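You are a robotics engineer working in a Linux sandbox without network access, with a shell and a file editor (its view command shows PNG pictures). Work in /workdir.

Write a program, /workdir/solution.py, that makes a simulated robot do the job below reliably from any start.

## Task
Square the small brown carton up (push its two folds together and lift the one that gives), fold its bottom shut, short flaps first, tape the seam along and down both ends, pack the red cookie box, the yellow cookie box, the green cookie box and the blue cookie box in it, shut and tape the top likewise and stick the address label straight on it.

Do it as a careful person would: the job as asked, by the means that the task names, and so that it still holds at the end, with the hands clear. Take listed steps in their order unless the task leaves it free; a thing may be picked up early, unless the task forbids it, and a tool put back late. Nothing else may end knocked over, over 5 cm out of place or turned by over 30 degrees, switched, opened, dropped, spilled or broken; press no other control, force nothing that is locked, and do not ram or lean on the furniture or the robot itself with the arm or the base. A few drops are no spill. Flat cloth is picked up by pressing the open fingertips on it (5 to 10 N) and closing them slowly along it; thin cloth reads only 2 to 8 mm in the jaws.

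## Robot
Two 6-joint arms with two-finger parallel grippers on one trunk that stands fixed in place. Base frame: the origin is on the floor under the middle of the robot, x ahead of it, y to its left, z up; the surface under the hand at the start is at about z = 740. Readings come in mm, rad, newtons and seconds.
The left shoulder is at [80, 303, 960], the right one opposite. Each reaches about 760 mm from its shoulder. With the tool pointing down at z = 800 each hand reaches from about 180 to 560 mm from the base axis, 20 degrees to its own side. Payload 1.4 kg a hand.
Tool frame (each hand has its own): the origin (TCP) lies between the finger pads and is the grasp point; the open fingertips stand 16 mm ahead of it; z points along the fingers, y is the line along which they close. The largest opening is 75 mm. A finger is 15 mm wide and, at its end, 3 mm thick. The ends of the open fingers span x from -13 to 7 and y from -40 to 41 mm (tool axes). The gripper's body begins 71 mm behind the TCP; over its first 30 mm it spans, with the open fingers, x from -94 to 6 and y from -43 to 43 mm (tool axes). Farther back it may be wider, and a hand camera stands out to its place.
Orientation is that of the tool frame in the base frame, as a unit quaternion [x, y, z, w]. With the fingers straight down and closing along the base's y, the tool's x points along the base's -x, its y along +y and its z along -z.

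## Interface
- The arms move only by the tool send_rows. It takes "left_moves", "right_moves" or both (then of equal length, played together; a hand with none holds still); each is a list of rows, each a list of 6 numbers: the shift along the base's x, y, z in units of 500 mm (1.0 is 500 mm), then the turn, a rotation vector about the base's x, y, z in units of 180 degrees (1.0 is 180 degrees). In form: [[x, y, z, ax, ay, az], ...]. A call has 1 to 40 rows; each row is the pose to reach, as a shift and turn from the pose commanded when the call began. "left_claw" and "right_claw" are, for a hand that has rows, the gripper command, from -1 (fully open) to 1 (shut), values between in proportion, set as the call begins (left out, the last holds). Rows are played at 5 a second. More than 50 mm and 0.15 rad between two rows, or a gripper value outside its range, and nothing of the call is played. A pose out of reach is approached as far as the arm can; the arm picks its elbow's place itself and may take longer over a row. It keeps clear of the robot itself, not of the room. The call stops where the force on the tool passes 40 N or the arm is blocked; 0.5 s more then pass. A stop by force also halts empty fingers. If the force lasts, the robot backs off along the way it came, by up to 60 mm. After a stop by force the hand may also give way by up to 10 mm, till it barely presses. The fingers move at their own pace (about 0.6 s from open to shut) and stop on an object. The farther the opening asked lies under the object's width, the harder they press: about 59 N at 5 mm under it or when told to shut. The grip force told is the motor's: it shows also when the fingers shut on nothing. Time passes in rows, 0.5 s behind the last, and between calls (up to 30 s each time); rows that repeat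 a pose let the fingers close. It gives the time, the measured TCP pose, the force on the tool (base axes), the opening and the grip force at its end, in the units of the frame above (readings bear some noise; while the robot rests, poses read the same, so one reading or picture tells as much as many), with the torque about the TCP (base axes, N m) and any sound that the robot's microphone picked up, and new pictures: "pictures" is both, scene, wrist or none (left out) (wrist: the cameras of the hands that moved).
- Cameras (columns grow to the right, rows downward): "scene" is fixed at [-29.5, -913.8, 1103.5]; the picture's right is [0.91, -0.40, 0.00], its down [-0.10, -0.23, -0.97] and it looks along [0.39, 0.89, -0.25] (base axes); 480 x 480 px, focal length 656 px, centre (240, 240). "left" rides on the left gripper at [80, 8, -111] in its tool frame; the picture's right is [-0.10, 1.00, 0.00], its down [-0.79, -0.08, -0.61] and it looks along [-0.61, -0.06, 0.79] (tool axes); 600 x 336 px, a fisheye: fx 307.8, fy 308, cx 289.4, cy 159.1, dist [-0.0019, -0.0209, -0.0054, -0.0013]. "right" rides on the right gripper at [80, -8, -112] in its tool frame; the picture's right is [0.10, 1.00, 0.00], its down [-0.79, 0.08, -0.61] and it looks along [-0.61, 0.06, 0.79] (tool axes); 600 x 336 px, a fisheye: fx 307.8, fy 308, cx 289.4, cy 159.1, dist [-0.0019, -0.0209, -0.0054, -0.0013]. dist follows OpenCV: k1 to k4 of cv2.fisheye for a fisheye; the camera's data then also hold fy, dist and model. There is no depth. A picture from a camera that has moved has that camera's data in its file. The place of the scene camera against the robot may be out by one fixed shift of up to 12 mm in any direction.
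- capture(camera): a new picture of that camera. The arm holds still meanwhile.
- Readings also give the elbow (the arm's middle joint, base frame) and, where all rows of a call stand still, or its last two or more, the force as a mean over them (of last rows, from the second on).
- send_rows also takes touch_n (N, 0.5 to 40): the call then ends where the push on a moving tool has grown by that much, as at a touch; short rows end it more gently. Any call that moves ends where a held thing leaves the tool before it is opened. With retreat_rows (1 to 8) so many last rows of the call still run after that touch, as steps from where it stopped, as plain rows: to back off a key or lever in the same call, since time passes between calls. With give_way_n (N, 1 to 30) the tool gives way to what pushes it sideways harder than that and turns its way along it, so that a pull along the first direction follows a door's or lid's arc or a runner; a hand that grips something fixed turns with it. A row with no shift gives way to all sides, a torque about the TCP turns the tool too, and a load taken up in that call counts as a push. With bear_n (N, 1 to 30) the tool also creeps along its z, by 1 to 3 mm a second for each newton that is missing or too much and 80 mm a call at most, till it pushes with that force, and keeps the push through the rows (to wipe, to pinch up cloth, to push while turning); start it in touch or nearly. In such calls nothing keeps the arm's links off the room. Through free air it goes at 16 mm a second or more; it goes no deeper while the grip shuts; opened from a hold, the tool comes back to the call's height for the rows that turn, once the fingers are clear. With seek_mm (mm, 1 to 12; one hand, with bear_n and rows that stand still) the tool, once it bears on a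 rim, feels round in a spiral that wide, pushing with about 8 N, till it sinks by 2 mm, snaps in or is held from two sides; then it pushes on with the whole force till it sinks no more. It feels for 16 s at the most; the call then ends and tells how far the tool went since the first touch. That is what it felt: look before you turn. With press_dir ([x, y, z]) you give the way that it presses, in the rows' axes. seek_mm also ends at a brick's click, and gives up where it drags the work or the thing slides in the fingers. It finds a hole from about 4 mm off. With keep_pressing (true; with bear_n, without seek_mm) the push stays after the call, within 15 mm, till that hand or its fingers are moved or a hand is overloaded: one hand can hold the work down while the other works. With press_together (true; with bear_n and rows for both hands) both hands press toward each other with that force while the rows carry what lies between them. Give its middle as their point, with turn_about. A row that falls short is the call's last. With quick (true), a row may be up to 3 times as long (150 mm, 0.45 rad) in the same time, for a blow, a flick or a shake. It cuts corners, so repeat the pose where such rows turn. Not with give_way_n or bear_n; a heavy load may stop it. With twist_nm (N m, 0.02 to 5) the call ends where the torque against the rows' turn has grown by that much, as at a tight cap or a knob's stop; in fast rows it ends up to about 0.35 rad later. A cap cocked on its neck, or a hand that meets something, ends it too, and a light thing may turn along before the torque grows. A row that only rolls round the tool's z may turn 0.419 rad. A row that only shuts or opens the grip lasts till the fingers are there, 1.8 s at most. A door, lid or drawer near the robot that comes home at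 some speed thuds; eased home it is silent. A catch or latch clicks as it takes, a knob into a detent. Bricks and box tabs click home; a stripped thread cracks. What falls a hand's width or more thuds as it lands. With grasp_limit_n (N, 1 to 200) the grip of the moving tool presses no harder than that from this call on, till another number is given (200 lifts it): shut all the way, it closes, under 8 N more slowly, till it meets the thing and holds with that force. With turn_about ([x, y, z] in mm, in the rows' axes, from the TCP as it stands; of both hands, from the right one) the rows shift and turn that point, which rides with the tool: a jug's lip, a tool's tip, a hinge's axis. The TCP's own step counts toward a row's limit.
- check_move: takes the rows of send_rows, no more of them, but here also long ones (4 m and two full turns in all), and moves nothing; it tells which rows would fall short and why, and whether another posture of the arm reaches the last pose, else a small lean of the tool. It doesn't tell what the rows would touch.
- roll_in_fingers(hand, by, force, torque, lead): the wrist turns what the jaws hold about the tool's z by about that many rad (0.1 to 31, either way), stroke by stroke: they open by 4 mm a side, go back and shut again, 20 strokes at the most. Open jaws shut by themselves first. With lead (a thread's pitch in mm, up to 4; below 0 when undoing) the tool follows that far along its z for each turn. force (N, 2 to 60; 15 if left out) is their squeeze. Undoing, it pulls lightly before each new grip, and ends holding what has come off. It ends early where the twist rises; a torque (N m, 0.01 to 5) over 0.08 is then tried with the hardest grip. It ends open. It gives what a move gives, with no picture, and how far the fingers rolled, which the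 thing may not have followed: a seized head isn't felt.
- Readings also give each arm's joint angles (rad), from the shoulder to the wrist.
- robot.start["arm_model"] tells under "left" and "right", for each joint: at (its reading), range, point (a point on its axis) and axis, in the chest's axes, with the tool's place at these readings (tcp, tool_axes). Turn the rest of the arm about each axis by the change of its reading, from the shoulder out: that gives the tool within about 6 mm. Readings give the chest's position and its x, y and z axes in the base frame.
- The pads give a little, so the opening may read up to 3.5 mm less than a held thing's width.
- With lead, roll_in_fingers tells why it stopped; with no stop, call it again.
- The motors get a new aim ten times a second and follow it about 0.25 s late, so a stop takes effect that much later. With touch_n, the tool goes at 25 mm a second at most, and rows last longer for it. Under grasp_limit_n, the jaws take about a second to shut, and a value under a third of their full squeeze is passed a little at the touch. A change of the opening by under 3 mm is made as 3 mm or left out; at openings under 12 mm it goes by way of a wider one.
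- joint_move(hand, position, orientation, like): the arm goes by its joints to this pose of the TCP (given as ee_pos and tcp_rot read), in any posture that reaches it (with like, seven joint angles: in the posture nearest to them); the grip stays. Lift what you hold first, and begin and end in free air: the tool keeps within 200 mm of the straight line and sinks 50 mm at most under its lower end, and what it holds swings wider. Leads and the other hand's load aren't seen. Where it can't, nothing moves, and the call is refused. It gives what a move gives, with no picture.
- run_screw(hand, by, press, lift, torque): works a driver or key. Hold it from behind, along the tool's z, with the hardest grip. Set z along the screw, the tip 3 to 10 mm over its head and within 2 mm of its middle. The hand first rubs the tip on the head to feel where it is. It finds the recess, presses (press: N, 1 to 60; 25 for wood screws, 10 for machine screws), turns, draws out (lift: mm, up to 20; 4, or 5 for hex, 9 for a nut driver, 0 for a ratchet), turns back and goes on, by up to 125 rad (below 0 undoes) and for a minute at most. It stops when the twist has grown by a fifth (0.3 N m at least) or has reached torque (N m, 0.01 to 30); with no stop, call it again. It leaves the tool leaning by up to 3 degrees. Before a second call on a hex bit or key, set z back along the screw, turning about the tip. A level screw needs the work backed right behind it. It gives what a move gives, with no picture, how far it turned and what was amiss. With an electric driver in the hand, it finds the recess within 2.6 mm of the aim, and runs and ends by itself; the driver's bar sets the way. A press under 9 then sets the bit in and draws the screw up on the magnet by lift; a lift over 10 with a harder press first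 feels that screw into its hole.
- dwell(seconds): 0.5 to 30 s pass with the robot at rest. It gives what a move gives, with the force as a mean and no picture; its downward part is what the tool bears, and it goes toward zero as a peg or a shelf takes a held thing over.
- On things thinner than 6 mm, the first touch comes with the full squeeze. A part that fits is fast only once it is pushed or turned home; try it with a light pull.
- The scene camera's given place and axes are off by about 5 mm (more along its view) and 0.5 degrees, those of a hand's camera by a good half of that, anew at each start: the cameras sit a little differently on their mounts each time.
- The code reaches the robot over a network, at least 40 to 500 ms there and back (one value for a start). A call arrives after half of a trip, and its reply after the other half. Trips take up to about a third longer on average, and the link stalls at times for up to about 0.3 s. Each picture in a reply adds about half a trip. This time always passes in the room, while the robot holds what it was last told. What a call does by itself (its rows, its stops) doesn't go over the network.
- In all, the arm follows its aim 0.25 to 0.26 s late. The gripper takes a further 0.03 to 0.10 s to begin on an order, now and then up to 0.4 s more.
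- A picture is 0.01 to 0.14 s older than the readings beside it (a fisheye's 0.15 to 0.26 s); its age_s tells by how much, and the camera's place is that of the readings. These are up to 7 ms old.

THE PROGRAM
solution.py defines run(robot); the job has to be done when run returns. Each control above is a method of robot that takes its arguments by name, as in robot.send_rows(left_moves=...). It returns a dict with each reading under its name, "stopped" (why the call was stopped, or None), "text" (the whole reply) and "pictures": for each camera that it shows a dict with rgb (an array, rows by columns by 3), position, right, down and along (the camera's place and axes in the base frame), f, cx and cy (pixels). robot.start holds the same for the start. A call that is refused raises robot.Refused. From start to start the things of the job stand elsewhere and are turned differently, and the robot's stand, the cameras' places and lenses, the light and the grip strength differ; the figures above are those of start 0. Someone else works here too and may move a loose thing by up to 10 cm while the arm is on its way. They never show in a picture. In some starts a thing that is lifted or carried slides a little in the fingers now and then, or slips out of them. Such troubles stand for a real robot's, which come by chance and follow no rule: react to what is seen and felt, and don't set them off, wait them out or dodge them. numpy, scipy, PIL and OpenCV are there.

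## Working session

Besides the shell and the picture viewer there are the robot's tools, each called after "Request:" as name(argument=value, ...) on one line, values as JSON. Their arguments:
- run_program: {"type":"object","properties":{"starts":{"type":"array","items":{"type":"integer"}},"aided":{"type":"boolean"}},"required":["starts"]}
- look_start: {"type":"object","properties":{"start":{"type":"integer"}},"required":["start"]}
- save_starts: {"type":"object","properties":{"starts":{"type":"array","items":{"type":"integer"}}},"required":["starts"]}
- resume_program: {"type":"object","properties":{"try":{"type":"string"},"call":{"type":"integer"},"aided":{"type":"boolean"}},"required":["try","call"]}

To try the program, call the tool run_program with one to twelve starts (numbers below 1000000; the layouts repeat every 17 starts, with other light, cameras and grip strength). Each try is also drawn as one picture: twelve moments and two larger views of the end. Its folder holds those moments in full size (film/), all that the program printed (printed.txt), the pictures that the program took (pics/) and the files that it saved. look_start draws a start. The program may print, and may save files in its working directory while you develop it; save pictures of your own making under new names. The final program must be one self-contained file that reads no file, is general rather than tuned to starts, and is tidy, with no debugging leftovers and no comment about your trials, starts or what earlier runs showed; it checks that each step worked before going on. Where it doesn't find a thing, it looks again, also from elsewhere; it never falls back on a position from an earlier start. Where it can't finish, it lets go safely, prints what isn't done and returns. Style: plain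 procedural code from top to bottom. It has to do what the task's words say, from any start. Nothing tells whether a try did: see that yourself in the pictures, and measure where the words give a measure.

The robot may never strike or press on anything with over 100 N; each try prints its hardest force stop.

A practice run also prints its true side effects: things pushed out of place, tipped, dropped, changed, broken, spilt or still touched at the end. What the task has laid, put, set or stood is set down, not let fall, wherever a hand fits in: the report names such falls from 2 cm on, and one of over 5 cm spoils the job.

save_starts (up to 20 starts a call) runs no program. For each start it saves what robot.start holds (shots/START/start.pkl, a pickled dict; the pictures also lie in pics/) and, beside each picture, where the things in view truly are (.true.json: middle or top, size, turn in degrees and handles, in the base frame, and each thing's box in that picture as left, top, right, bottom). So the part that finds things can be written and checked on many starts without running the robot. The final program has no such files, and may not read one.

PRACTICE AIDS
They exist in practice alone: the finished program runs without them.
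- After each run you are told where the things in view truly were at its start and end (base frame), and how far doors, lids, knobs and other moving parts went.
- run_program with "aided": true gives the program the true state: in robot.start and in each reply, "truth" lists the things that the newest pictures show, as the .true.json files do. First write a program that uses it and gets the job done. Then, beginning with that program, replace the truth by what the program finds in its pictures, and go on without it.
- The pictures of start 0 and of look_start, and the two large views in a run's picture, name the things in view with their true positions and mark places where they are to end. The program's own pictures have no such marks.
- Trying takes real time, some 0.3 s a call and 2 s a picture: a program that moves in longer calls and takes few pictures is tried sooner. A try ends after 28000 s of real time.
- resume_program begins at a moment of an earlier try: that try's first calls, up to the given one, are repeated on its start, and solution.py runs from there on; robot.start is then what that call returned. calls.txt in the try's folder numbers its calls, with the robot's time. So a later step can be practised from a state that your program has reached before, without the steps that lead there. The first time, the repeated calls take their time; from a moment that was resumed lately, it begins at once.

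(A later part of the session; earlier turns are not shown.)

Request:
run_program(starts=[51,54,55,58,60,64], aided=true)

```text
start 51: the program ran to its end; ended at 470 s after 256 calls; force stops 0; side effects: post carton front bottom is still touched; tape gun is still touched; picture: runs/137_start51/film.png
truly, at the start (base frame, mm): small brown carton middle [350.0, 84.0, 741.0], turned -99.0 degrees; red cookie box middle [305.0, 311.0, 759.0], turned -77.0 degrees; small brown carton inside top [306.0, 91.0, 818.0], turned -99.0 degrees; yellow cookie box middle [413.0, 425.0, 759.0], turned -144.0 degrees; green cookie box middle [437.0, 292.0, 759.0], turned -54.0 degrees; blue cookie box middle [534.0, 454.0, 759.0], turned 179.0 degrees; address label middle [371.0, -434.0, 815.0], turned -90.0 degrees; small brown carton back bottom flap middle [239.0, -50.0, 750.0], turned to 0.0 degrees (shut 90.0, open 0.0); small brown carton front bottom flap middle [263.0, 98.0, 741.0], turned to 0.0 degrees (shut 90.0, open 0.0); small brown carton left bottom flap middle [271.0, 122.0, 748.0], turned to 0.0 degrees (shut 90.0, open 0.0); small brown carton back wall middle [326.0, -64.0, 750.0], turned to 178.0 degrees (shut 90.0, open 0.0); small brown carton left wall middle [354.0, 108.0, 748.0], turned to 2.0 degrees (shut 90.0, open 0.0); small brown carton back top flap middle [413.0, -78.0, 750.0], turned to 0.0 degrees (shut 90.0, open 0.0); small brown carton front top flap middle [437.0, 70.0, 741.0], turned to 0.0 degrees (shut 90.0, open 0.0); small brown carton left top flap middle [437.0, 95.0, 748.0], turned to 0.0 degrees (shut 90.0, open 0.0); red tape gun middle [444.0, -260.0, 769.0], turned 20.0 degrees
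truly, at the end (base frame, mm): small brown carton middle [338.0, -13.0, 865.0], turned -95.0 degrees; red cookie box middle [305.0, 311.0, 759.0], turned -77.0 degrees; small brown carton inside top [414.0, -20.0, 910.0], turned -95.0 degrees; yellow cookie box middle [413.0, 425.0, 759.0], turned -144.0 degrees; green cookie box middle [339.0, 488.0, 759.0], turned 20.0 degrees; blue cookie box middle [534.0, 454.0, 759.0], turned 179.0 degrees; address label middle [371.0, -434.0, 815.0], turned -90.0 degrees; small brown carton right bottom flap middle [410.0, -87.0, 912.0], turned to 90.0 degrees (shut 90.0, open 0.0); small brown carton front bottom flap middle [376.0, -17.0, 915.0], turned to 90.3 degrees (shut 90.0, open 0.0); small brown carton back bottom flap middle [452.0, -30.0, 915.0], turned to 90.3 degrees (shut 90.0, open 0.0); red tape gun middle [419.0, 155.0, 999.0], turned -91.0 degrees; small brown carton right wall middle [405.0, -124.0, 865.0], turned to 87.4 degrees (shut 90.0, open 0.0); small brown carton left bottom flap middle [418.0, 40.0, 912.0], turned to 90.0 degrees (shut 90.0, open 0.0); small brown carton back wall middle [490.0, -33.0, 865.0], turned to 92.6 degrees (shut 90.0, open 0.0); small brown carton left wall middle [423.0, 78.0, 865.0], turned to 87.4 degrees (shut 90.0, open 0.0); small brown carton front top flap middle [337.0, -13.0, 778.0], turned to -2.4 degrees (shut 90.0, open 0.0)
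truly, parts that move: small brown carton back bottom flap turns from 90 (shut) to 0 (open) degrees: 0 at the start, -8.3 to 90.3 on the way, 90.3 at the end; small brown carton front bottom flap turns from 90 (shut) to 0 (open) degrees: 0 at the start, -0.5 to 90.3 on the way, 90.3 at the end; small brown carton left bottom flap turns from 90 (shut) to 0 (open) degrees: 0 at the start, -0.6 to 151.9 on the way, 90 at the end; small brown carton back wall turns from 90 (shut) to 0 (open) degrees: 178 at the start, 45 to 178 on the way, 92.6 at the end; small brown carton left wall turns from 90 (shut) to 0 (open) degrees: 2 at the start, 2 to 135 on the way, 87.4 at the end; small brown carton back top flap turns from 90 (shut) to 0 (open) degrees: 0 at the start, 0 to 2.5 on the way, 1.8 at the end; small brown carton front top flap turns from 90 (shut) to 0 (open) degrees: 0 at the start, -2.4 to 3.6 on the way, -2.4 at the end; small brown carton left top flap turns from 90 (shut) to 0 (open) degrees: 0 at the start, 0 to 0 on the way, 0 at the end
FAIL 6 # 256 a move was stopped (out of reach)

start 54: the program ran to its end; ended at 1221 s after 547 calls; force stops 0; side effects: none; picture: runs/137_start54/film.png
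truly, at the start (base frame, mm): small brown carton middle [326.0, 75.0, 741.0], turned -86.0 degrees; red cookie box middle [322.0, 368.0, 759.0], turned -81.0 degrees; small brown carton inside top [281.0, 72.0, 818.0], turned -86.0 degrees; yellow cookie box middle [338.0, 258.0, 759.0], turned -169.0 degrees; green cookie box middle [434.0, 375.0, 759.0], turned -43.0 degrees; blue cookie box middle [499.0, 221.0, 759.0], turned -153.0 degrees; address label middle [442.0, -398.0, 815.0], turned -86.0 degrees; small brown carton back bottom flap middle [248.0, -80.0, 750.0], turned to 0.0 degrees (shut 90.0, open 0.0); small brown carton back wall middle [336.0, -74.0, 750.0], turned to 178.0 degrees (shut 90.0, open 0.0); small brown carton right bottom flap middle [253.0, -105.0, 744.0], turned to -0.0 degrees (shut 90.0, open 0.0); small brown carton right wall middle [337.0, -100.0, 744.0], turned to 2.0 degrees (shut 90.0, open 0.0); small brown carton front bottom flap middle [238.0, 69.0, 741.0], turned to 0.0 degrees (shut 90.0, open 0.0); small brown carton left wall middle [324.0, 100.0, 748.0], turned to 2.0 degrees (shut 90.0, open 0.0); small brown carton left bottom flap middle [240.0, 95.0, 748.0], turned to 0.0 degrees (shut 90.0, open 0.0); small brown carton back top flap middle [423.0, -69.0, 750.0], turned to 0.0 degrees (shut 90.0, open 0.0); small brown carton right top flap middle [422.0, -94.0, 744.0], turned to -0.0 degrees (shut 90.0, open 0.0)
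truly, at the end (base frame, mm): small brown carton middle [487.0, -21.0, 791.0], turned -88.0 degrees; small brown carton inside top [411.0, -23.0, 747.0], turned -88.0 degrees; address label middle [377.0, -25.0, 843.0], turned 3.0 degrees; small brown carton right top flap middle [411.0, -89.0, 838.0], turned to 90.0 degrees (shut 90.0, open 0.0); small brown carton back top flap middle [372.0, -29.0, 841.0], turned to 90.3 degrees (shut 90.0, open 0.0); small brown carton right wall middle [413.0, -127.0, 791.0], turned to 88.0 degrees (shut 90.0, open 0.0); red tape gun middle [357.0, -267.0, 769.0], turned 20.0 degrees; small brown carton left top flap middle [410.0, 38.0, 838.0], turned to 90.0 degrees (shut 90.0, open 0.0); small brown carton front top flap middle [449.0, -22.0, 841.0], turned to 89.8 degrees (shut 90.0, open 0.0)
truly, parts that move: small brown carton back bottom flap turns from 90 (shut) to 0 (open) degrees: 0 at the start, -8 to 90.3 on the way, 90 at the end; small brown carton back wall turns from 90 (shut) to 0 (open) degrees: 178 at the start, 45 to 178 on the way, 92 at the end; small brown carton right bottom flap turns from 90 (shut) to 0 (open) degrees: -0 at the start, -0 to 151.1 on the way, 89.7 at the end; small brown carton right wall turns from 90 (shut) to 0 (open) degrees: 2 at the start, 2 to 135 on the way, 88 at the end; small brown carton front bottom flap turns from 90 (shut) to 0 (open) degrees: 0 at the start, 0 to 90.3 on the way, 90 at the end; small brown carton left wall turns from 90 (shut) to 0 (open) degrees: 2 at the start, 2 to 135 on the way, 88 at the end; small brown carton left bottom flap turns from 90 (shut) to 0 (open) degrees: 0 at the start, -0.5 to 152 on the way, 89.7 at the end; small brown carton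 back top flap turns from 90 (shut) to 0 (open) degrees: 0 at the start, -0.8 to 90.3 on the way, 90.3 at the end
OK to 16 # 547

start 55: the program ran to its end; ended at 1211 s after 567 calls; force stops 0; side effects: none; picture: runs/137_start55/film.png
truly, at the start (base frame, mm): red cookie box middle [437.0, 376.0, 759.0], turned -102.0 degrees; small brown carton inside top [412.0, 39.0, 818.0], turned -101.0 degrees; yellow cookie box middle [543.0, 223.0, 759.0], turned 1.0 degrees; green cookie box middle [688.0, 219.0, 759.0], turned 95.0 degrees; blue cookie box middle [632.0, -95.0, 759.0], turned -161.0 degrees; address label middle [447.0, -472.0, 815.0], turned -91.0 degrees; small brown carton back bottom flap middle [340.0, -100.0, 750.0], turned to 0.0 degrees (shut 90.0, open 0.0); small brown carton back wall middle [427.0, -117.0, 750.0], turned to 178.0 degrees (shut 90.0, open 0.0); small brown carton left bottom flap middle [378.0, 71.0, 748.0], turned to 0.0 degrees (shut 90.0, open 0.0); small brown carton front bottom flap middle [370.0, 47.0, 741.0], turned to 0.0 degrees (shut 90.0, open 0.0); small brown carton back top flap middle [513.0, -134.0, 750.0], turned to 0.0 degrees (shut 90.0, open 0.0); red tape gun middle [425.0, -311.0, 769.0], turned 6.0 degrees; small brown carton left wall middle [461.0, 55.0, 748.0], turned to 2.0 degrees (shut 90.0, open 0.0); small brown carton front top flap middle [542.0, 13.0, 741.0], turned to 0.0 degrees (shut 90.0, open 0.0); small brown carton left top flap middle [544.0, 38.0, 748.0], turned to 0.0 degrees (shut 90.0, open 0.0); label feeder middle [473.0, -472.0, 777.0], turned -91.0 degrees
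truly, at the end (base frame, mm): small brown carton middle [483.0, -14.0, 791.0], turned -87.0 degrees; address label middle [375.0, -18.0, 843.0], turned 3.0 degrees; small brown carton right top flap middle [410.0, -82.0, 838.0], turned to 90.0 degrees (shut 90.0, open 0.0); small brown carton left top flap middle [404.0, 45.0, 838.0], turned to 90.0 degrees (shut 90.0, open 0.0); small brown carton back top flap middle [368.0, -22.0, 841.0], turned to 90.3 degrees (shut 90.0, open 0.0); small brown carton right wall middle [412.0, -120.0, 791.0], turned to 89.3 degrees (shut 90.0, open 0.0); small brown carton left wall middle [401.0, 83.0, 791.0], turned to 89.3 degrees (shut 90.0, open 0.0); small brown carton front top flap middle [445.0, -16.0, 841.0], turned to 90.1 degrees (shut 90.0, open 0.0); red tape gun middle [419.0, -314.0, 769.0], turned 6.0 degrees
truly, parts that move: small brown carton back bottom flap turns from 90 (shut) to 0 (open) degrees: 0 at the start, -8.6 to 90.3 on the way, 90 at the end; small brown carton back wall turns from 90 (shut) to 0 (open) degrees: 178 at the start, 45 to 178 on the way, 90.7 at the end; small brown carton left bottom flap turns from 90 (shut) to 0 (open) degrees: 0 at the start, -0.5 to 152.5 on the way, 89.7 at the end; small brown carton front bottom flap turns from 90 (shut) to 0 (open) degrees: 0 at the start, -0.5 to 90.3 on the way, 90 at the end; small brown carton back top flap turns from 90 (shut) to 0 (open) degrees: 0 at the start, -0.3 to 90.3 on the way, 90.3 at the end; small brown carton left wall turns from 90 (shut) to 0 (open) degrees: 2 at the start, 2 to 135 on the way, 89.3 at the end; small brown carton front top flap turns from 90 (shut) to 0 (open) degrees: 0 at the start, -6.6 to 90.1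 on the way, 90.1 at the end; small brown carton left top flap turns from 90 (shut) to 0 (open) degrees: 0 at the start, 0 to 134.4 on the way, 90 at the end
OK to 16 # 567

start 58: the program ran to its end; ended at 1055 s after 542 calls; force stops 0; side effects: none; picture: runs/137_start58/film.png
truly, at the start (base frame, mm): small brown carton middle [285.0, 96.0, 741.0], turned -95.0 degrees; red cookie box middle [230.0, 405.0, 759.0], turned -48.0 degrees; small brown carton inside top [241.0, 100.0, 818.0], turned -95.0 degrees; yellow cookie box middle [247.0, 292.0, 759.0], turned -172.0 degrees; green cookie box middle [467.0, 402.0, 759.0], turned 163.0 degrees; blue cookie box middle [483.0, 228.0, 759.0], turned 123.0 degrees; address label middle [501.0, -419.0, 815.0], turned -78.0 degrees; small brown carton back wall middle [272.0, -54.0, 750.0], turned to 178.0 degrees (shut 90.0, open 0.0); small brown carton left wall middle [287.0, 121.0, 748.0], turned to 2.0 degrees (shut 90.0, open 0.0); small brown carton back bottom flap middle [184.0, -46.0, 750.0], turned to 0.0 degrees (shut 90.0, open 0.0); small brown carton front bottom flap middle [197.0, 103.0, 741.0], turned to 0.0 degrees (shut 90.0, open 0.0); small brown carton left bottom flap middle [203.0, 128.0, 748.0], turned to 0.0 degrees (shut 90.0, open 0.0); small brown carton back top flap middle [359.0, -61.0, 750.0], turned to 0.0 degrees (shut 90.0, open 0.0); small brown carton front top flap middle [373.0, 88.0, 741.0], turned to 0.0 degrees (shut 90.0, open 0.0); small brown carton left top flap middle [371.0, 113.0, 748.0], turned to 0.0 degrees (shut 90.0, open 0.0); red tape gun middle [357.0, -254.0, 769.0], turned 12.0 degrees
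truly, at the end (base frame, mm): small brown carton middle [486.0, -18.0, 791.0], turned -87.0 degrees; address label middle [377.0, -26.0, 843.0], turned 3.0 degrees; small brown carton right top flap middle [412.0, -89.0, 838.0], turned to 90.0 degrees (shut 90.0, open 0.0); small brown carton left top flap middle [407.0, 39.0, 838.0], turned to 90.0 degrees (shut 90.0, open 0.0); small brown carton back top flap middle [371.0, -30.0, 841.0], turned to 90.3 degrees (shut 90.0, open 0.0); small brown carton right wall middle [415.0, -126.0, 791.0], turned to 88.1 degrees (shut 90.0, open 0.0); red tape gun middle [354.0, -255.0, 769.0], turned 12.0 degrees; small brown carton front top flap middle [448.0, -20.0, 841.0], turned to 90.1 degrees (shut 90.0, open 0.0); small brown carton left wall middle [404.0, 76.0, 791.0], turned to 88.1 degrees (shut 90.0, open 0.0)
truly, parts that move: small brown carton back wall turns from 90 (shut) to 0 (open) degrees: 178 at the start, 45 to 178 on the way, 91.9 at the end; small brown carton left wall turns from 90 (shut) to 0 (open) degrees: 2 at the start, 2 to 135 on the way, 88.1 at the end; small brown carton back bottom flap turns from 90 (shut) to 0 (open) degrees: 0 at the start, -8 to 90.1 on the way, 90 at the end; small brown carton front bottom flap turns from 90 (shut) to 0 (open) degrees: 0 at the start, -0.5 to 90.3 on the way, 90 at the end; small brown carton left bottom flap turns from 90 (shut) to 0 (open) degrees: 0 at the start, -0.6 to 152.2 on the way, 89.7 at the end; small brown carton back top flap turns from 90 (shut) to 0 (open) degrees: 0 at the start, -0.2 to 90.3 on the way, 90.3 at the end; small brown carton front top flap turns from 90 (shut) to 0 (open) degrees: 0 at the start, -6.5 to 90.2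 on the way, 90.1 at the end; small brown carton left top flap turns from 90 (shut) to 0 (open) degrees: 0 at the start, -0.3 to 134.4 on the way, 90 at the end
OK to 16 # 542

start 60: the program ran to its end; ended at 1075 s after 539 calls; force stops 0; side effects: none; picture: runs/137_start60/film.png
truly, at the start (base frame, mm): small brown carton middle [252.0, 149.0, 741.0], turned -69.0 degrees; red cookie box middle [446.0, 135.0, 759.0], turned -79.0 degrees; small brown carton inside top [210.0, 133.0, 818.0], turned -69.0 degrees; yellow cookie box middle [372.0, 458.0, 759.0], turned 85.0 degrees; green cookie box middle [231.0, 376.0, 759.0], turned 103.0 degrees; blue cookie box middle [443.0, 349.0, 759.0], turned -116.0 degrees; address label middle [517.0, -407.0, 815.0], turned -87.0 degrees; small brown carton back wall middle [305.0, 8.0, 750.0], turned to 178.0 degrees (shut 90.0, open 0.0); small brown carton back bottom flap middle [222.0, -22.0, 750.0], turned to 0.0 degrees (shut 90.0, open 0.0); small brown carton back top flap middle [387.0, 39.0, 750.0], turned to 0.0 degrees (shut 90.0, open 0.0); small brown carton front bottom flap middle [170.0, 118.0, 741.0], turned to 0.0 degrees (shut 90.0, open 0.0); small brown carton left wall middle [243.0, 172.0, 748.0], turned to 2.0 degrees (shut 90.0, open 0.0); small brown carton left bottom flap middle [164.0, 143.0, 748.0], turned to 0.0 degrees (shut 90.0, open 0.0); small brown carton front top flap middle [334.0, 180.0, 741.0], turned to 0.0 degrees (shut 90.0, open 0.0); small brown carton left top flap middle [322.0, 202.0, 748.0], turned to 0.0 degrees (shut 90.0, open 0.0); red tape gun middle [422.0, -230.0, 769.0], turned 8.0 degrees
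truly, at the end (base frame, mm): small brown carton middle [480.0, -13.0, 791.0], turned -87.0 degrees; address label middle [374.0, -18.0, 843.0], turned 3.0 degrees; small brown carton right top flap middle [407.0, -84.0, 838.0], turned to 90.0 degrees (shut 90.0, open 0.0); small brown carton left top flap middle [402.0, 43.0, 838.0], turned to 90.0 degrees (shut 90.0, open 0.0); small brown carton back top flap middle [366.0, -25.0, 841.0], turned to 90.3 degrees (shut 90.0, open 0.0); small brown carton left wall middle [398.0, 81.0, 791.0], turned to 88.1 degrees (shut 90.0, open 0.0); small brown carton right wall middle [410.0, -122.0, 791.0], turned to 88.1 degrees (shut 90.0, open 0.0)
truly, parts that move: small brown carton back wall turns from 90 (shut) to 0 (open) degrees: 178 at the start, 45 to 178 on the way, 91.9 at the end; small brown carton back bottom flap turns from 90 (shut) to 0 (open) degrees: 0 at the start, -7.9 to 90.2 on the way, 90 at the end; small brown carton back top flap turns from 90 (shut) to 0 (open) degrees: 0 at the start, -1.2 to 90.3 on the way, 90.3 at the end; small brown carton front bottom flap turns from 90 (shut) to 0 (open) degrees: 0 at the start, 0 to 90.3 on the way, 90 at the end; small brown carton left wall turns from 90 (shut) to 0 (open) degrees: 2 at the start, 2 to 135 on the way, 88.1 at the end; small brown carton left bottom flap turns from 90 (shut) to 0 (open) degrees: 0 at the start, -0.1 to 151.7 on the way, 89.7 at the end; small brown carton front top flap turns from 90 (shut) to 0 (open) degrees: 0 at the start, -5.3 to 89.8 on the way, 89.7 at the end; small brown carton left top flap turns from 90 (shut) to 0 (open) degrees: 0 at the start, 0 to 134.4 on the way, 90 at the end
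OK to 16 # 539

start 64: the program ran to its end; ended at 1201 s after 561 calls; force stops 0; side effects: none; picture: runs/137_start64/film.png
truly, at the start (base frame, mm): small brown carton middle [306.0, 25.0, 741.0], turned -93.0 degrees; red cookie box middle [293.0, 355.0, 759.0], turned -42.0 degrees; small brown carton inside top [261.0, 28.0, 818.0], turned -93.0 degrees; yellow cookie box middle [232.0, 238.0, 759.0], turned 28.0 degrees; green cookie box middle [424.0, 297.0, 759.0], turned 36.0 degrees; blue cookie box middle [438.0, 177.0, 759.0], turned 68.0 degrees; address label middle [369.0, -458.0, 815.0], turned -93.0 degrees; small brown carton left wall middle [307.0, 51.0, 748.0], turned to 2.0 degrees (shut 90.0, open 0.0); small brown carton left bottom flap middle [223.0, 55.0, 748.0], turned to 0.0 degrees (shut 90.0, open 0.0); small brown carton front bottom flap middle [218.0, 30.0, 741.0], turned to 0.0 degrees (shut 90.0, open 0.0); small brown carton back wall middle [299.0, -124.0, 750.0], turned to 178.0 degrees (shut 90.0, open 0.0); small brown carton back bottom flap middle [211.0, -120.0, 750.0], turned to 0.0 degrees (shut 90.0, open 0.0); small brown carton left top flap middle [392.0, 47.0, 748.0], turned to 0.0 degrees (shut 90.0, open 0.0); small brown carton front top flap middle [394.0, 21.0, 741.0], turned to 0.0 degrees (shut 90.0, open 0.0); small brown carton right wall middle [298.0, -149.0, 744.0], turned to 2.0 degrees (shut 90.0, open 0.0); small brown carton back top flap middle [387.0, -128.0, 750.0], turned to 0.0 degrees (shut 90.0, open 0.0)
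truly, at the end (base frame, mm): small brown carton middle [484.0, -21.0, 791.0], turned -88.0 degrees; address label middle [377.0, -23.0, 843.0], turned 2.0 degrees; small brown carton right top flap middle [409.0, -89.0, 838.0], turned to 90.0 degrees (shut 90.0, open 0.0); small brown carton left top flap middle [407.0, 38.0, 838.0], turned to 90.0 degrees (shut 90.0, open 0.0); small brown carton back top flap middle [369.0, -29.0, 841.0], turned to 90.3 degrees (shut 90.0, open 0.0); small brown carton left wall middle [405.0, 76.0, 791.0], turned to 88.1 degrees (shut 90.0, open 0.0); small brown carton right wall middle [411.0, -127.0, 791.0], turned to 88.1 degrees (shut 90.0, open 0.0); small brown carton front top flap middle [446.0, -22.0, 841.0], turned to 90.3 degrees (shut 90.0, open 0.0); red tape gun middle [301.0, -328.0, 769.0], turned 10.0 degrees
truly, parts that move: small brown carton left wall turns from 90 (shut) to 0 (open) degrees: 2 at the start, 2 to 135 on the way, 88.1 at the end; small brown carton left bottom flap turns from 90 (shut) to 0 (open) degrees: 0 at the start, 0 to 151.7 on the way, 89.7 at the end; small brown carton front bottom flap turns from 90 (shut) to 0 (open) degrees: 0 at the start, 0 to 90.3 on the way, 90 at the end; small brown carton back wall turns from 90 (shut) to 0 (open) degrees: 178 at the start, 45 to 178 on the way, 91.9 at the end; small brown carton back bottom flap turns from 90 (shut) to 0 (open) degrees: 0 at the start, -8.1 to 90.3 on the way, 90 at the end; small brown carton left top flap turns from 90 (shut) to 0 (open) degrees: 0 at the start, 0 to 134.4 on the way, 90 at the end; small brown carton front top flap turns from 90 (shut) to 0 (open) degrees: 0 at the start, -6.2 to 90.3 on the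 way, 90.3 at the end; small brown carton right wall turns from 90 (shut) to 0 (open) degrees: 2 at the start, 2 to 135 on the way, 88.1 at the end
OK to 16 # 561
```

```bash
cd /workdir; grep -c ok /tmp/sim789.txt; grep FAIL /tmp/sim789.txt | cut -c1-150; tools/l 137_start51 236 262 | cut -c1-260; grep -n "out of reach" runs/137_start51/log.txt | cut -c1-900
```

```text
48
#236 seat [-0.5 2.2 0.4] 0.29 [-0.9 0.9 0.1]
#236 (40, 11.5, 45, 0, 7.5) rol [43 -1 7] true [39 0 11] e44 t90 c [410 -22] -95
#237 !  heard: rip, rip
#238 seat [-0.3 2. 0.1] 0.34 [-0.7 0.7 -0.1]
#238 (88, 11.5, 40, 0, 7.5) rol [92 0 7] true [89 1 10] e40 t90 c [410 -22] -95
#240 seat [-0.4 2.2 0.2] 0.24 [-0.7 1. -0.1]
#240 (118, -16, 39, 0, 0) rol [126 -2 -11] true [125 -1 -10] e40 t90 c [410 -22] -95
#240 plans [(16, 2), (12, 2), (10, 2), (9, 4), (8, 6)]
#242 seat [-0.6 2.1 -0. ] 0.26 [-1. 0.8 -0.3]
#242 (118, -16, 30, 0, 0) rol [122 1 -16] true [120 1 -15] e31 t91 c [410 -22] -95
#244 ? every row is in reach
#246 !  heard: rip
#247 seat [0.3 0. -1.1] 0.17 [-0.1 -1.2 -1.4]
#247 (114.5, -16, 30, -4, 0) rol [114 3 -22] true [117 8 -23] e31 t91 c [414 -23] -95
#249 seat [0.7 -0. -1. ] 0.13 [0.3 -1.3 -1.2]
#249 (114.5, -35, 29, -4, 0) rol [114 4 -30] true [117 8 -30] e31 t91 c [414 -23] -95
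#250 !  heard: rip
#251 seat [-0. 0.2 -1.2] 0.19 [-0.4 -1. -1.5]
#251 (114.5, -54, 28, -4, 0) rol [114 4 -51] true [118 8 -52] e30 t91 c [414 -23] -95
#253 seat [-0.1 -0. -1.2] 0.13 [-0.4 -1.2 -1.5]
#253 (114.5, -54, 40, -4, 0) rol [115 8 -61] true [117 12 -61] e40 t91 c [414 -23] -95
#254 !  heard: snap
#255 seat [0.8 0.3 -0.9] 0.12 [0.5 -0.9 -1.1]
#255 (114.5, -54, 46, -4, 0) rol [116 0 -59] true [119 4 -59] e47 t91 c [414 -23] -95
#256 !  right hand out of reach, approached as far as the arm can: row 2 (row 2: the arm would meet the other arm; short by 4.0 mm and 0.017 rad)
#256 FAIL a move was stopped (out of reach) ['tape_seam', 'roll_tape', 'end_tape', 'roll', 'move']
172:#256 !  right hand out of reach, approached as far as the arm can: row 2 (row 2: the arm would meet the other arm; short by 4.0 mm and 0.017 rad)
173:#256 FAIL a move was stopped (out of reach) ['tape_seam', 'roll_tape', 'end_tape', 'roll', 'move']
```

```bash
cd /workdir; cat m/h_flaps.py; for t in 51 54 55 58 60 64; do echo $t $(grep -E "rol \[" runs/137_start$t/log.txt | grep -oE "c \[.*" | uniq | tr '\n' ' ' | cut -c1-200) $(grep plans runs/137_start$t/log.txt | cut -c6-22); done
```

```text
# ---------------------------------------------------------------- folding the flaps

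# Where along its hinge a flap is pinched, at what slant and at what radius.
PINCHES = {LEFT: (20, 35, 54), FAR: (-95, 72, 57)}


def set_carton(place=None, **folds):
    """Note where the carton stands now and how far the named flaps are folded."""
    for k, name in enumerate(('right', 'far', 'left', 'near')):
        CARTON['folds'][k] = folds.get(name, CARTON['folds'][k])

    def shape(place):
        return standing_carton(place, CARTON['folds'], *place[3:])

    top = CARTON['rim'] + 75 * (min(CARTON['folds']) < 45)
    pattern = [('brown', z, weight, *patch) for s in (1, -1)
               for z, weight, out, width in ((8, 1, 0, 6), (top / 2, 1, 0, 6), (top - 8, 1, 0, 6), (0, -1, 18, 20), (top, -1, 18, 20))
               for patch in (((100 + out) * s, 0, width, 140), (0, (75 + out) * s, 190, width))]
    KINDS['carton'] = dict(pattern=pattern, top=top, colour='brown', shape=shape, rest=blocks(), bulk=shape,
                           spread=(10, 10, 6, 3), searches=(32, 18, 10, 7), least=.12, views=2)
    put('carton', PLACE['carton'] if place is None else place)


def sight_carton(hand):
    return sight('carton', PLACE['carton'][2] + np.arange(-48, 49, 4), [hand])


def felt_place(hand):
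    """Where the carton stands, by how far the hand that holds it has given way."""
    (p, R), (aimed_p, aimed_R) = where(hand), aim(hand)
    turn = np.degrees(rotvec(R @ aimed_R.T)[2])
    return vec(*(p + rz(turn) @ (spot(PLACE['carton']) - aimed_p))[:2], PLACE['carton'][2] + turn)


def holding(hand, side, place, fold=0):
    along, slant, radius = PINCHES[side]
    return pinch(hand, hinge_of(place, side, along), place[2] + side, fold, slant, radius)


def hold_flap(hand, side, width):
    """Pinch an upright flap."""
    pose = holding(hand, side, PLACE['carton'])
    travel(hand, above(behind(pose, 25), 35), jaw=width)
    go(hand, pose, step=15, hold=1)
    if not .4 < grip(hand, 0) < 10:
        raise RuntimeError('the fingers missed a flap')
    state('holds')  #D


def drag_carton(hand, goal):
    """Slide the carton to a place by the flap that this hand holds, leading the hand by what it lags."""
    place, (p, R) = PLACE['carton'], where(hand)
    seat = (p - spot(place)) @ rz(place[2])
    upright = rz(-felt_place(hand)[2]) @ aim(hand)[1]

    def pose(at):
        return spot(at, *seat), rz(at[2]) @ upright

    lead = np.zeros(3)
    for _ in range(4):
        go(hand, above(pose(goal + lead), 4), step=15, turn=4, hold=2)
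        set_carton(goal + lead)
        lag = goal - felt_place(hand)
        state(lag)  #D
        if length(lag * (1, 1, 3)) < 5:
            break
        lead = np.clip(lead + lag, (-25, -25, -8), (25, 25, 8))
    set_carton(goal - lag)
    go(hand, pose(goal - lag), hold=1)


def leave_flap(hand):
    grip(hand, 14)
    go(hand, above(behind(aim(hand), 55), 5), step=20)


def fold_flap(hand, side, along, yaw, pitch, roll, torque, beyond=()):
    """Push a flap flat with the pad of the outer finger while the other hand holds the carton.

    With angles beyond, the flap is bent on into the carton and let go, so that it stays down.
    """
    holder = OTHER[hand]

    def poses(fold, radius, push=0, off=0, width=75):
        place = felt_place(holder)
        point = flap_point(hinge_of(place, side, along), place[2] + side, fold, radius, 3 + off)
        steep = np.interp(fold, (90, 150), (1, .55))
        R = ori(place[2] + yaw, pitch * steep, roll * steep)
        force = rz(place[2] + side) @ ry(8 - fold) @ X * -push / radius
        # The far flap leans out of the left one's way, and swings back while the near one passes the fingers on it.
        far = -7 if side == LEFT else np.interp(fold, (28, 46, 66, 84), (58, 49, 49, 57))
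        hold = aim(holder) if side == RIGHT else holding(holder, FAR, PLACE['carton'], far)
        return {hand: pushing(hand, tip(point + np.sign(roll) * width / 2 * R[:, 1], R), (point, force)),
                holder: pushing(holder, hold, (point, force * (-1, -1, 0)), (hold[0], -2.5 * Z))}

    def felt_finger():
        place, (p, R) = felt_place(holder), where(hand)
        out, _, up = (p + R @ vec(0, -37.5 * np.sign(roll), 16) - hinge_of(place, side)) @ rz(place[2] + side)
        log('   r', np.hypot(out, up), place)  #D
        return yaw_of((up - 2.5, -out - 3)), np.hypot(out, up)

    travel(hand, above(poses(0, 48, off=22)[hand], 50), jaw=75)
    move(poses(0, 48, off=12), step=20, hold=1)
    fold, least = 10, torque
    for tries in range(14):
        move(poses(fold, np.interp(fold, (10, 50, 90), (50, 55, 48)), torque), step=6, hold=1)
        felt, radius = felt_finger()
        state((fold, round(felt), round(torque)))  #D
        if radius < 27:
            move(poses(0, 30, off=15), poses(0, 52, off=12), step=12, hold=1)
            fold = 10
        elif fold == 90 and felt > 85 - 2 * max(tries - 5, 0):
            break
        else:
            torque, fold = np.clip(torque + 4 * (fold - felt), least, 500), round(np.clip(felt + 19, 20, 90))
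    else:
        raise RuntimeError('a flap did not fold')
    if beyond:
        for width in (45, 15):
            move(poses(92, 48, 190, width=width), jaws={hand: width}, step=8, hold=1)
        move(*[poses(fold, 46, 210, width=15) for fold in beyond], step=8, hold=12)
        state('over')  #D
        move(*[poses(fold, 48, width=15) for fold in (125, 105, 85)], step=15)
        go(hand, above(aim(hand), 90))
        state('left it')  #D


def lid_pose(place, along, press, roll, width, pitch):
    """The left fingers on the two long flaps; with a roll, the one on the far flap is higher."""
    R = ori(place[2], pitch, roll)
    point = spot(place, along, -28, CARTON['rim'] + 4) + R[:, 1] * width / 2
    return leaning('left', tip(point, R), press)


def fold_shut():
    """Fold the short flaps and then the long ones, which the left hand keeps down."""
    sight_carton('left')
    hold_flap('left', LEFT, 60)
    leave_flap('right')
    goal, beyond = ((412, -23, -90), (110, 130, 150)) if CARTON['rim'] > 150 else ((413, -21, -86), (110, 133))
    for _ in range(2):
        make_way('right')
        drag_carton('left', vec(*goal))
        if length((sight_carton('right') - goal) * (1, .5, 4)) < 12:
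            break
    state('dragged')  #D
    fold_flap('right', RIGHT, -22, 90, 15, 25, 190, beyond)
    set_carton(right=75)
    hold_flap('right', FAR, 40)
    leave_flap('left')
    fold_flap('left', LEFT, 22, 90, 15, -25, 190, beyond)
    set_carton(left=75)
    place = felt_place('right')
    press = leaning('left', tip(spot(place, 0, -25, CARTON['rim'] - 2), ori(place[2] + 90, 28)), 2)
    travel('left', above(press, 60), jaw=75)
    go('left', press, step=12, hold=1)
    state('pressed')  #D
    for fold in (25, 58):
        pose = holding('right', FAR, PLACE['carton'], fold)
        go('right', pushing('right', pose, (pose[0], -2 * Z)), step=10, hold=1)
        state(fold)  #D
    set_carton(right=88, left=88, far=58)
    go('left', above(press, 85))
    fold_flap('left', NEAR, -45, 0, 24, 35, 290)
    place = felt_place('right')
    leave_flap('right')
    state('right off')  #D
    for along, press, roll, width, pitch in ((-50, 10, 12, 70, 26), (-58, 13, 5, 62, 32), (-66, 14, 0, 56, 39)):
        go('left', lid_pose(place, along, press, roll, width, pitch), jaw=width, step=6, turn=4, hold=1)
        state(roll)  #D
    set_carton(place, right=90, far=90, left=90, near=90)
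    views = look_from('right', spot(place, 30, 0, CARTON['rim']), vec(-50, -170, 190))
    if length(where('left')[0] - aim('left')[0]) > 22 or not views or not confirm('carton', views, place, .6):
        raise RuntimeError('the flaps do not lie flat')


51 c [410 -23] -95 c [410 -22] -95 c [414 -23] -95 plans [(16, 2), (
54 c [405 -26] -95 c [405 -25] -95 c [406 -24] -94 c [406 -24] -95 c [414 -26] -94 Ft-5 c [414 -28] -93 c [410 -24] -88 c [409 -24] -88 c [411 -26] -88 plans [(15, 0), ( plans [(11, 2), (
55 c [406 -22] -95 c [406 -22] -94 c [406 -22] -95 c [406 -21] -95 c [406 -22] -95 c [406 -21] -95 c [412 -22] -95 Ft-4 c [412 -24] -93 c [407 -18] -87 c [406 -18] -87 c [408 -18] -87 plans [(17, 0), ( plans [(18, 0), (
58 c [404 -20] -91 c [404 -19] -91 c [404 -18] -91 c [404 -16] -90 c [406 -16] -90 c [410 -16] -90 c [410 -18] -90 c [410 -24] -87 c [410 -24] -86 c [409 -24] -87 c [410 -24] -87 plans [(18, 0), ( plans [(13, 0), (
60 c [402 -22] -92 c [406 -22] -92 c [406 -24] -91 c [404 -20] -87 Ft87 c [404 -20] -87 plans [(18, 0), ( plans [(15, 0), (
64 c [400 -24] -95 c [400 -23] -95 c [404 -24] -95 c [404 -25] -94 c [408 -24] -88 Ft87 c [408 -24] -88 c [408 -24] -88 Ft87 c [408 -24] -88 plans [(20, 0), ( plans [(19, 0), (
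```

```bash
cd /workdir; tools/l 137_start51 112 170 | cut -c1-170 | head -50
```

```text
#112 ! stopped in row 7 (right hand): the held thing left the tool; the commanded pose is now the measured one
#114 pinched l d[1 0 -1] F[1 0 0] w0 r d[-1 -1 0] F[-1 -1 0] w2 mid [426 32 858] y-91 t24 th85 Bb-8
#115 turned l d[1 0 -1] F[1 0 -1] w0 r d[-1 0 -1] F[-4 0 -3] w2 mid [398 -6 877] y-90 t84 th84
#116 down l d[1 0 -1] F[1 0 -1] w0 r d[3 4 17] F[2 -1 5] w2 mid [394 -1 866] y-90 t90 th85
#117 == 4 folding its bottom shut t 241 cpu 26
#121 carton [393.4 -0.9 -89.4 -4.8] 0.85 miss [-0.1 -0.4 0.3]
#124 holds l d[0 -3 -2] F[0 -1 0] w2 r d[3 3 8] F[-2 -1 -1] w2 mid [394 -6 866] y-90 t90 th89
#126 low slack right 0.90 [20. 42. 41. 87. 54. -65.]
#128 [1.3 -1. -0.1] l d[-2 1 -2] F[-1 1 0] w2 r d[-1 1 1] F[0 0 2] w14 mid [413 -22 866] y-89 t91 th90
#133 carton [414.9 -20.9 -89. -1.2] 0.92 miss [-1.1 3.6 -0.2]
#133 dragged l d[1 -1 0] F[2 -1 1] w2 r d[0 0 -1] F[0 0 0] w75 mid [416 -24 866] y-89 t90 th90
#136 r 50.2 [413.9 -22.8 -89.5]
#136 (10, 10, 190) l d[0 -2 -1] F[-1 5 4] w2 r d[-2 4 0] F[0 -5 -1] w75 mid [416 -24 866] y-89 t90 th89 Rb14
#137 r 50.5 [413.6 -21.8 -89.4]
#137 (29, 19, 190) l d[-1 -1 -1] F[0 4 4] w2 r d[0 -3 -1] F[-1 -5 1] w75 mid [416 -24 866] y-89 t90 th89 Rb23
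#138 r 50.9 [414.4 -22.3 -89.3]
#138 (38, 32, 231) l d[0 -1 -1] F[-1 5 0] w2 r d[0 -3 -2] F[-1 -6 1] w75 mid [416 -23 866] y-89 t90 th89 Rb36
#139 r 48.9 [413.7 -23.6 -89.4]
#139 (51, 50, 255) l d[-1 -3 0] F[0 3 3] w2 r d[-3 -4 -6] F[0 -3 2] w75 mid [414 -24 866] y-89 t90 th90 Rb53
#140 r 46.1 [414.3 -22.4 -89.3]
#140 (69, 71, 257) l d[0 -1 0] F[-1 2 3] w2 r d[-3 -3 -6] F[1 -2 4] w75 mid [414 -24 865] y-89 t90 th90 Rb74
#141 r 42.6 [415.3 -20.6 -89.1]
#141 (90, 99, 247) l d[1 0 -1] F[0 0 7] w2 r d[-3 -4 -7] F[1 0 4] w75 mid [414 -24 866] y-89 t90 th90 Rb100
#144 over l d[1 4 -1] F[1 -4 5] w2 r d[-4 -3 -5] F[-1 2 1] w14 mid [414 -24 865] y-89 t90 th90 Rb150
#146 left it l d[0 -1 0] F[-1 1 1] w2 r d[-1 -1 -1] F[-1 0 0] w15 mid [415 -24 865] y-88 t90 th89 Rb86
#149 holds l d[-1 -1 -1] F[0 1 1] w2 r d[-1 1 -2] F[1 0 0] w2 mid [414 -24 865] y-89 t90 th90 Rb86
#154 r 53.8 [417.2 -19.4 -88.9]
#154 (10, 15, 190) l d[-2 -7 3] F[-4 4 -1] w75 r d[3 2 0] F[0 -2 2] w2 mid [420 -26 871] y-88 t94 th92 Lb11 Rb86
#155 r 51.0 [418.5 -20.1 -89. ]
#155 (34, 24, 190) l d[-2 4 0] F[-3 5 2] w75 r d[4 1 0] F[0 -3 5] w2 mid [422 -26 868] y-88 t92 th92 Bb-4 Lb19 Rb86
#156 r 50.9 [417.9 -19.3 -88.9]
#156 (43, 37, 230) l d[-4 4 -2] F[-2 6 1] w75 r d[3 2 0] F[2 -4 4] w2 mid [422 -26 866] y-88 t91 th92 Bb-5 Lb32 Rb86
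#157 r 49.9 [417.3 -20.2 -89. ]
#157 (56, 53, 253) l d[-5 2 -3] F[-1 3 3] w75 r d[3 1 0] F[-1 -2 3] w2 mid [422 -26 865] y-88 t90 th92 Bb-6 Lb48 Rb86
#158 r 50.4 [417.1 -20.3 -88.9]
#158 (72, 75, 266) l d[-4 -1 -4] F[0 2 4] w75 r d[2 1 0] F[1 -2 4] w2 mid [422 -26 865] y-88 t90 th92 Bb-6 Lb73 Rb86
#159 r 47.7 [418. -21.1 -89. ]
#159 (90, 96, 252) l d[-3 0 -5] F[0 -1 5] w75 r d[3 0 0] F[0 -1 5] w2 mid [422 -26 865] y-88 t90 th92 Bb-6 Lb97 Rb86
#162 over l d[-7 7 -6] F[-3 -2 0] w14 r d[2 -3 -2] F[-2 3 3] w2 mid [420 -18 866] y-89 t91 th87 Bb-6 Lb152 Rb86
#164 left it l d[1 0 -1] F[-3 2 -3] w14 r d[3 1 0] F[1 0 4] w2 mid [421 -18 869] y-89 t93 th87 Bb-4 Lb96 Rb86
#166 pressed l d[-1 -1 -1] F[0 1 1] w75 r d[2 1 0] F[-1 0 3] w2 mid [421 -18 866] y-89 t90 th87 Bb-6 Lb94 Rb94
#167 25 l d[-3 -3 -2] F[0 0 2] w75 r d[1 -2 -3] F[4 0 1] w2 mid [415 -22 866] y-90 t90 th87 Bb24 Ft3 Lb95 Rb94
#168 58 l d[-3 -4 -2] F[1 -2 2] w75 r d[2 -3 -4] F[0 2 2] w2 mid [414 -24 866] y-91 t90 th87 Bb57 Ft4 Lb95 Rb94
```

```bash
cd /workdir; tools/l 137_start51 169 192 | grep -v " r [0-9]" | cut -c1-170 | head -30; for t in 54 55 64; do grep -E "right off|^#[0-9]+ (12|5|0) l" runs/137_start$t/log.txt | head -4| grep -oE "mid.*" | cut -c1-34| tr '\n' '|'; echo; done
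```

```text
#172 (10, 15, 290) l d[1 0 -2] F[-8 1 0] w75 r d[-4 0 -7] F[5 -1 2] w2 mid [410 -22 866] y-90 t90 th88 Bb58 Fb18 Lb87 Rb89
#173 (34, 20, 290) l d[-2 1 -1] F[-6 1 2] w75 r d[1 -1 -5] F[8 0 0] w2 mid [415 -22 866] y-91 t90 th88 Bb55 Fb23 Lb87 Rb89
#174 (39, 36, 347) l d[-3 0 -6] F[-7 1 2] w75 r d[-1 0 -6] F[6 1 0] w2 mid [414 -22 866] y-91 t90 th88 Bb53 Fb39 Lb88 Rb88
#175 (55, 54, 357) l d[-3 0 -6] F[-5 -1 4] w75 r d[0 0 -5] F[5 1 1] w2 mid [415 -22 865] y-91 t90 th88 Bb49 Fb56 Lb88 Rb88
#176 (73, 78, 360) l d[-4 0 -8] F[-1 -1 5] w75 r d[-1 -1 -4] F[2 0 3] w2 mid [413 -22 865] y-91 t90 th88 Bb51 Fb82 Lb90 Rb89
#177 (90, 89, 338) l d[-3 0 0] F[-2 1 12] w75 r d[2 -3 -4] F[3 1 2] w2 mid [415 -24 865] y-91 t90 th88 Bb57 Fb90 Lb90 Rb90
#179 right off l d[-1 -2 1] F[-1 0 10] w75 r d[-1 1 0] F[0 1 -2] w14 mid [414 -26 865] y-93 t90 th88 Bb50 Fb90 Lb90 Rb90
#180 12 l d[-1 -3 -2] F[-2 -1 8] w70 r d[-1 1 0] F[0 1 -1] w14 mid [416 -26 865] y-93 t90 th87 Bb70 Fb90 Lb90 Rb90
#181 5 l d[0 -6 -2] F[-1 -2 11] w62 r d[-1 1 0] F[1 1 -1] w14 mid [414 -26 865] y-93 t90 th87 Bb83 Fb90 Lb90 Rb90
#182 0 l d[-1 -10 -2] F[0 -3 13] w55 r d[-1 1 0] F[0 1 -2] w14 mid [410 -23 865] y-95 t90 th87 Bb90 Fb90 Lb90 Rb90
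#184 carton [411.8 -20.3 -94.2 -1.1] 0.83 miss [1.3 2.7 0.7]
#184 == 5 taking the tape gun t 359 cpu 29
#186 gun [445.4 -262. 20.2] 0.95 miss [1.4 -2. 0.2]
#188 gun [446. -260.5 19.8] 0.96 miss [2. -0.5 -0.2]
mid [411 -28 865] y-93 t90 th87 Bb|mid [413 -28 865] y-93 t90 th87 Bb|mid [411 -28 865] y-93 t90 th87 Bb|mid [406 -26 865] y-95 t90 th87 Bb|
mid [411 -24 865] y-93 t90 th88 Bb|mid [412 -24 865] y-93 t90 th87 Bb|mid [409 -24 865] y-93 t90 th87 Bb|mid [406 -22 865] y-94 t90 th87 Bb|
mid [406 -28 865] y-92 t90 th87 Bb|mid [408 -28 865] y-92 t90 th87 Bb|mid [406 -28 865] y-92 t90 th87 Bb|mid [401 -24 865] y-95 t90 th87 Bb|
```

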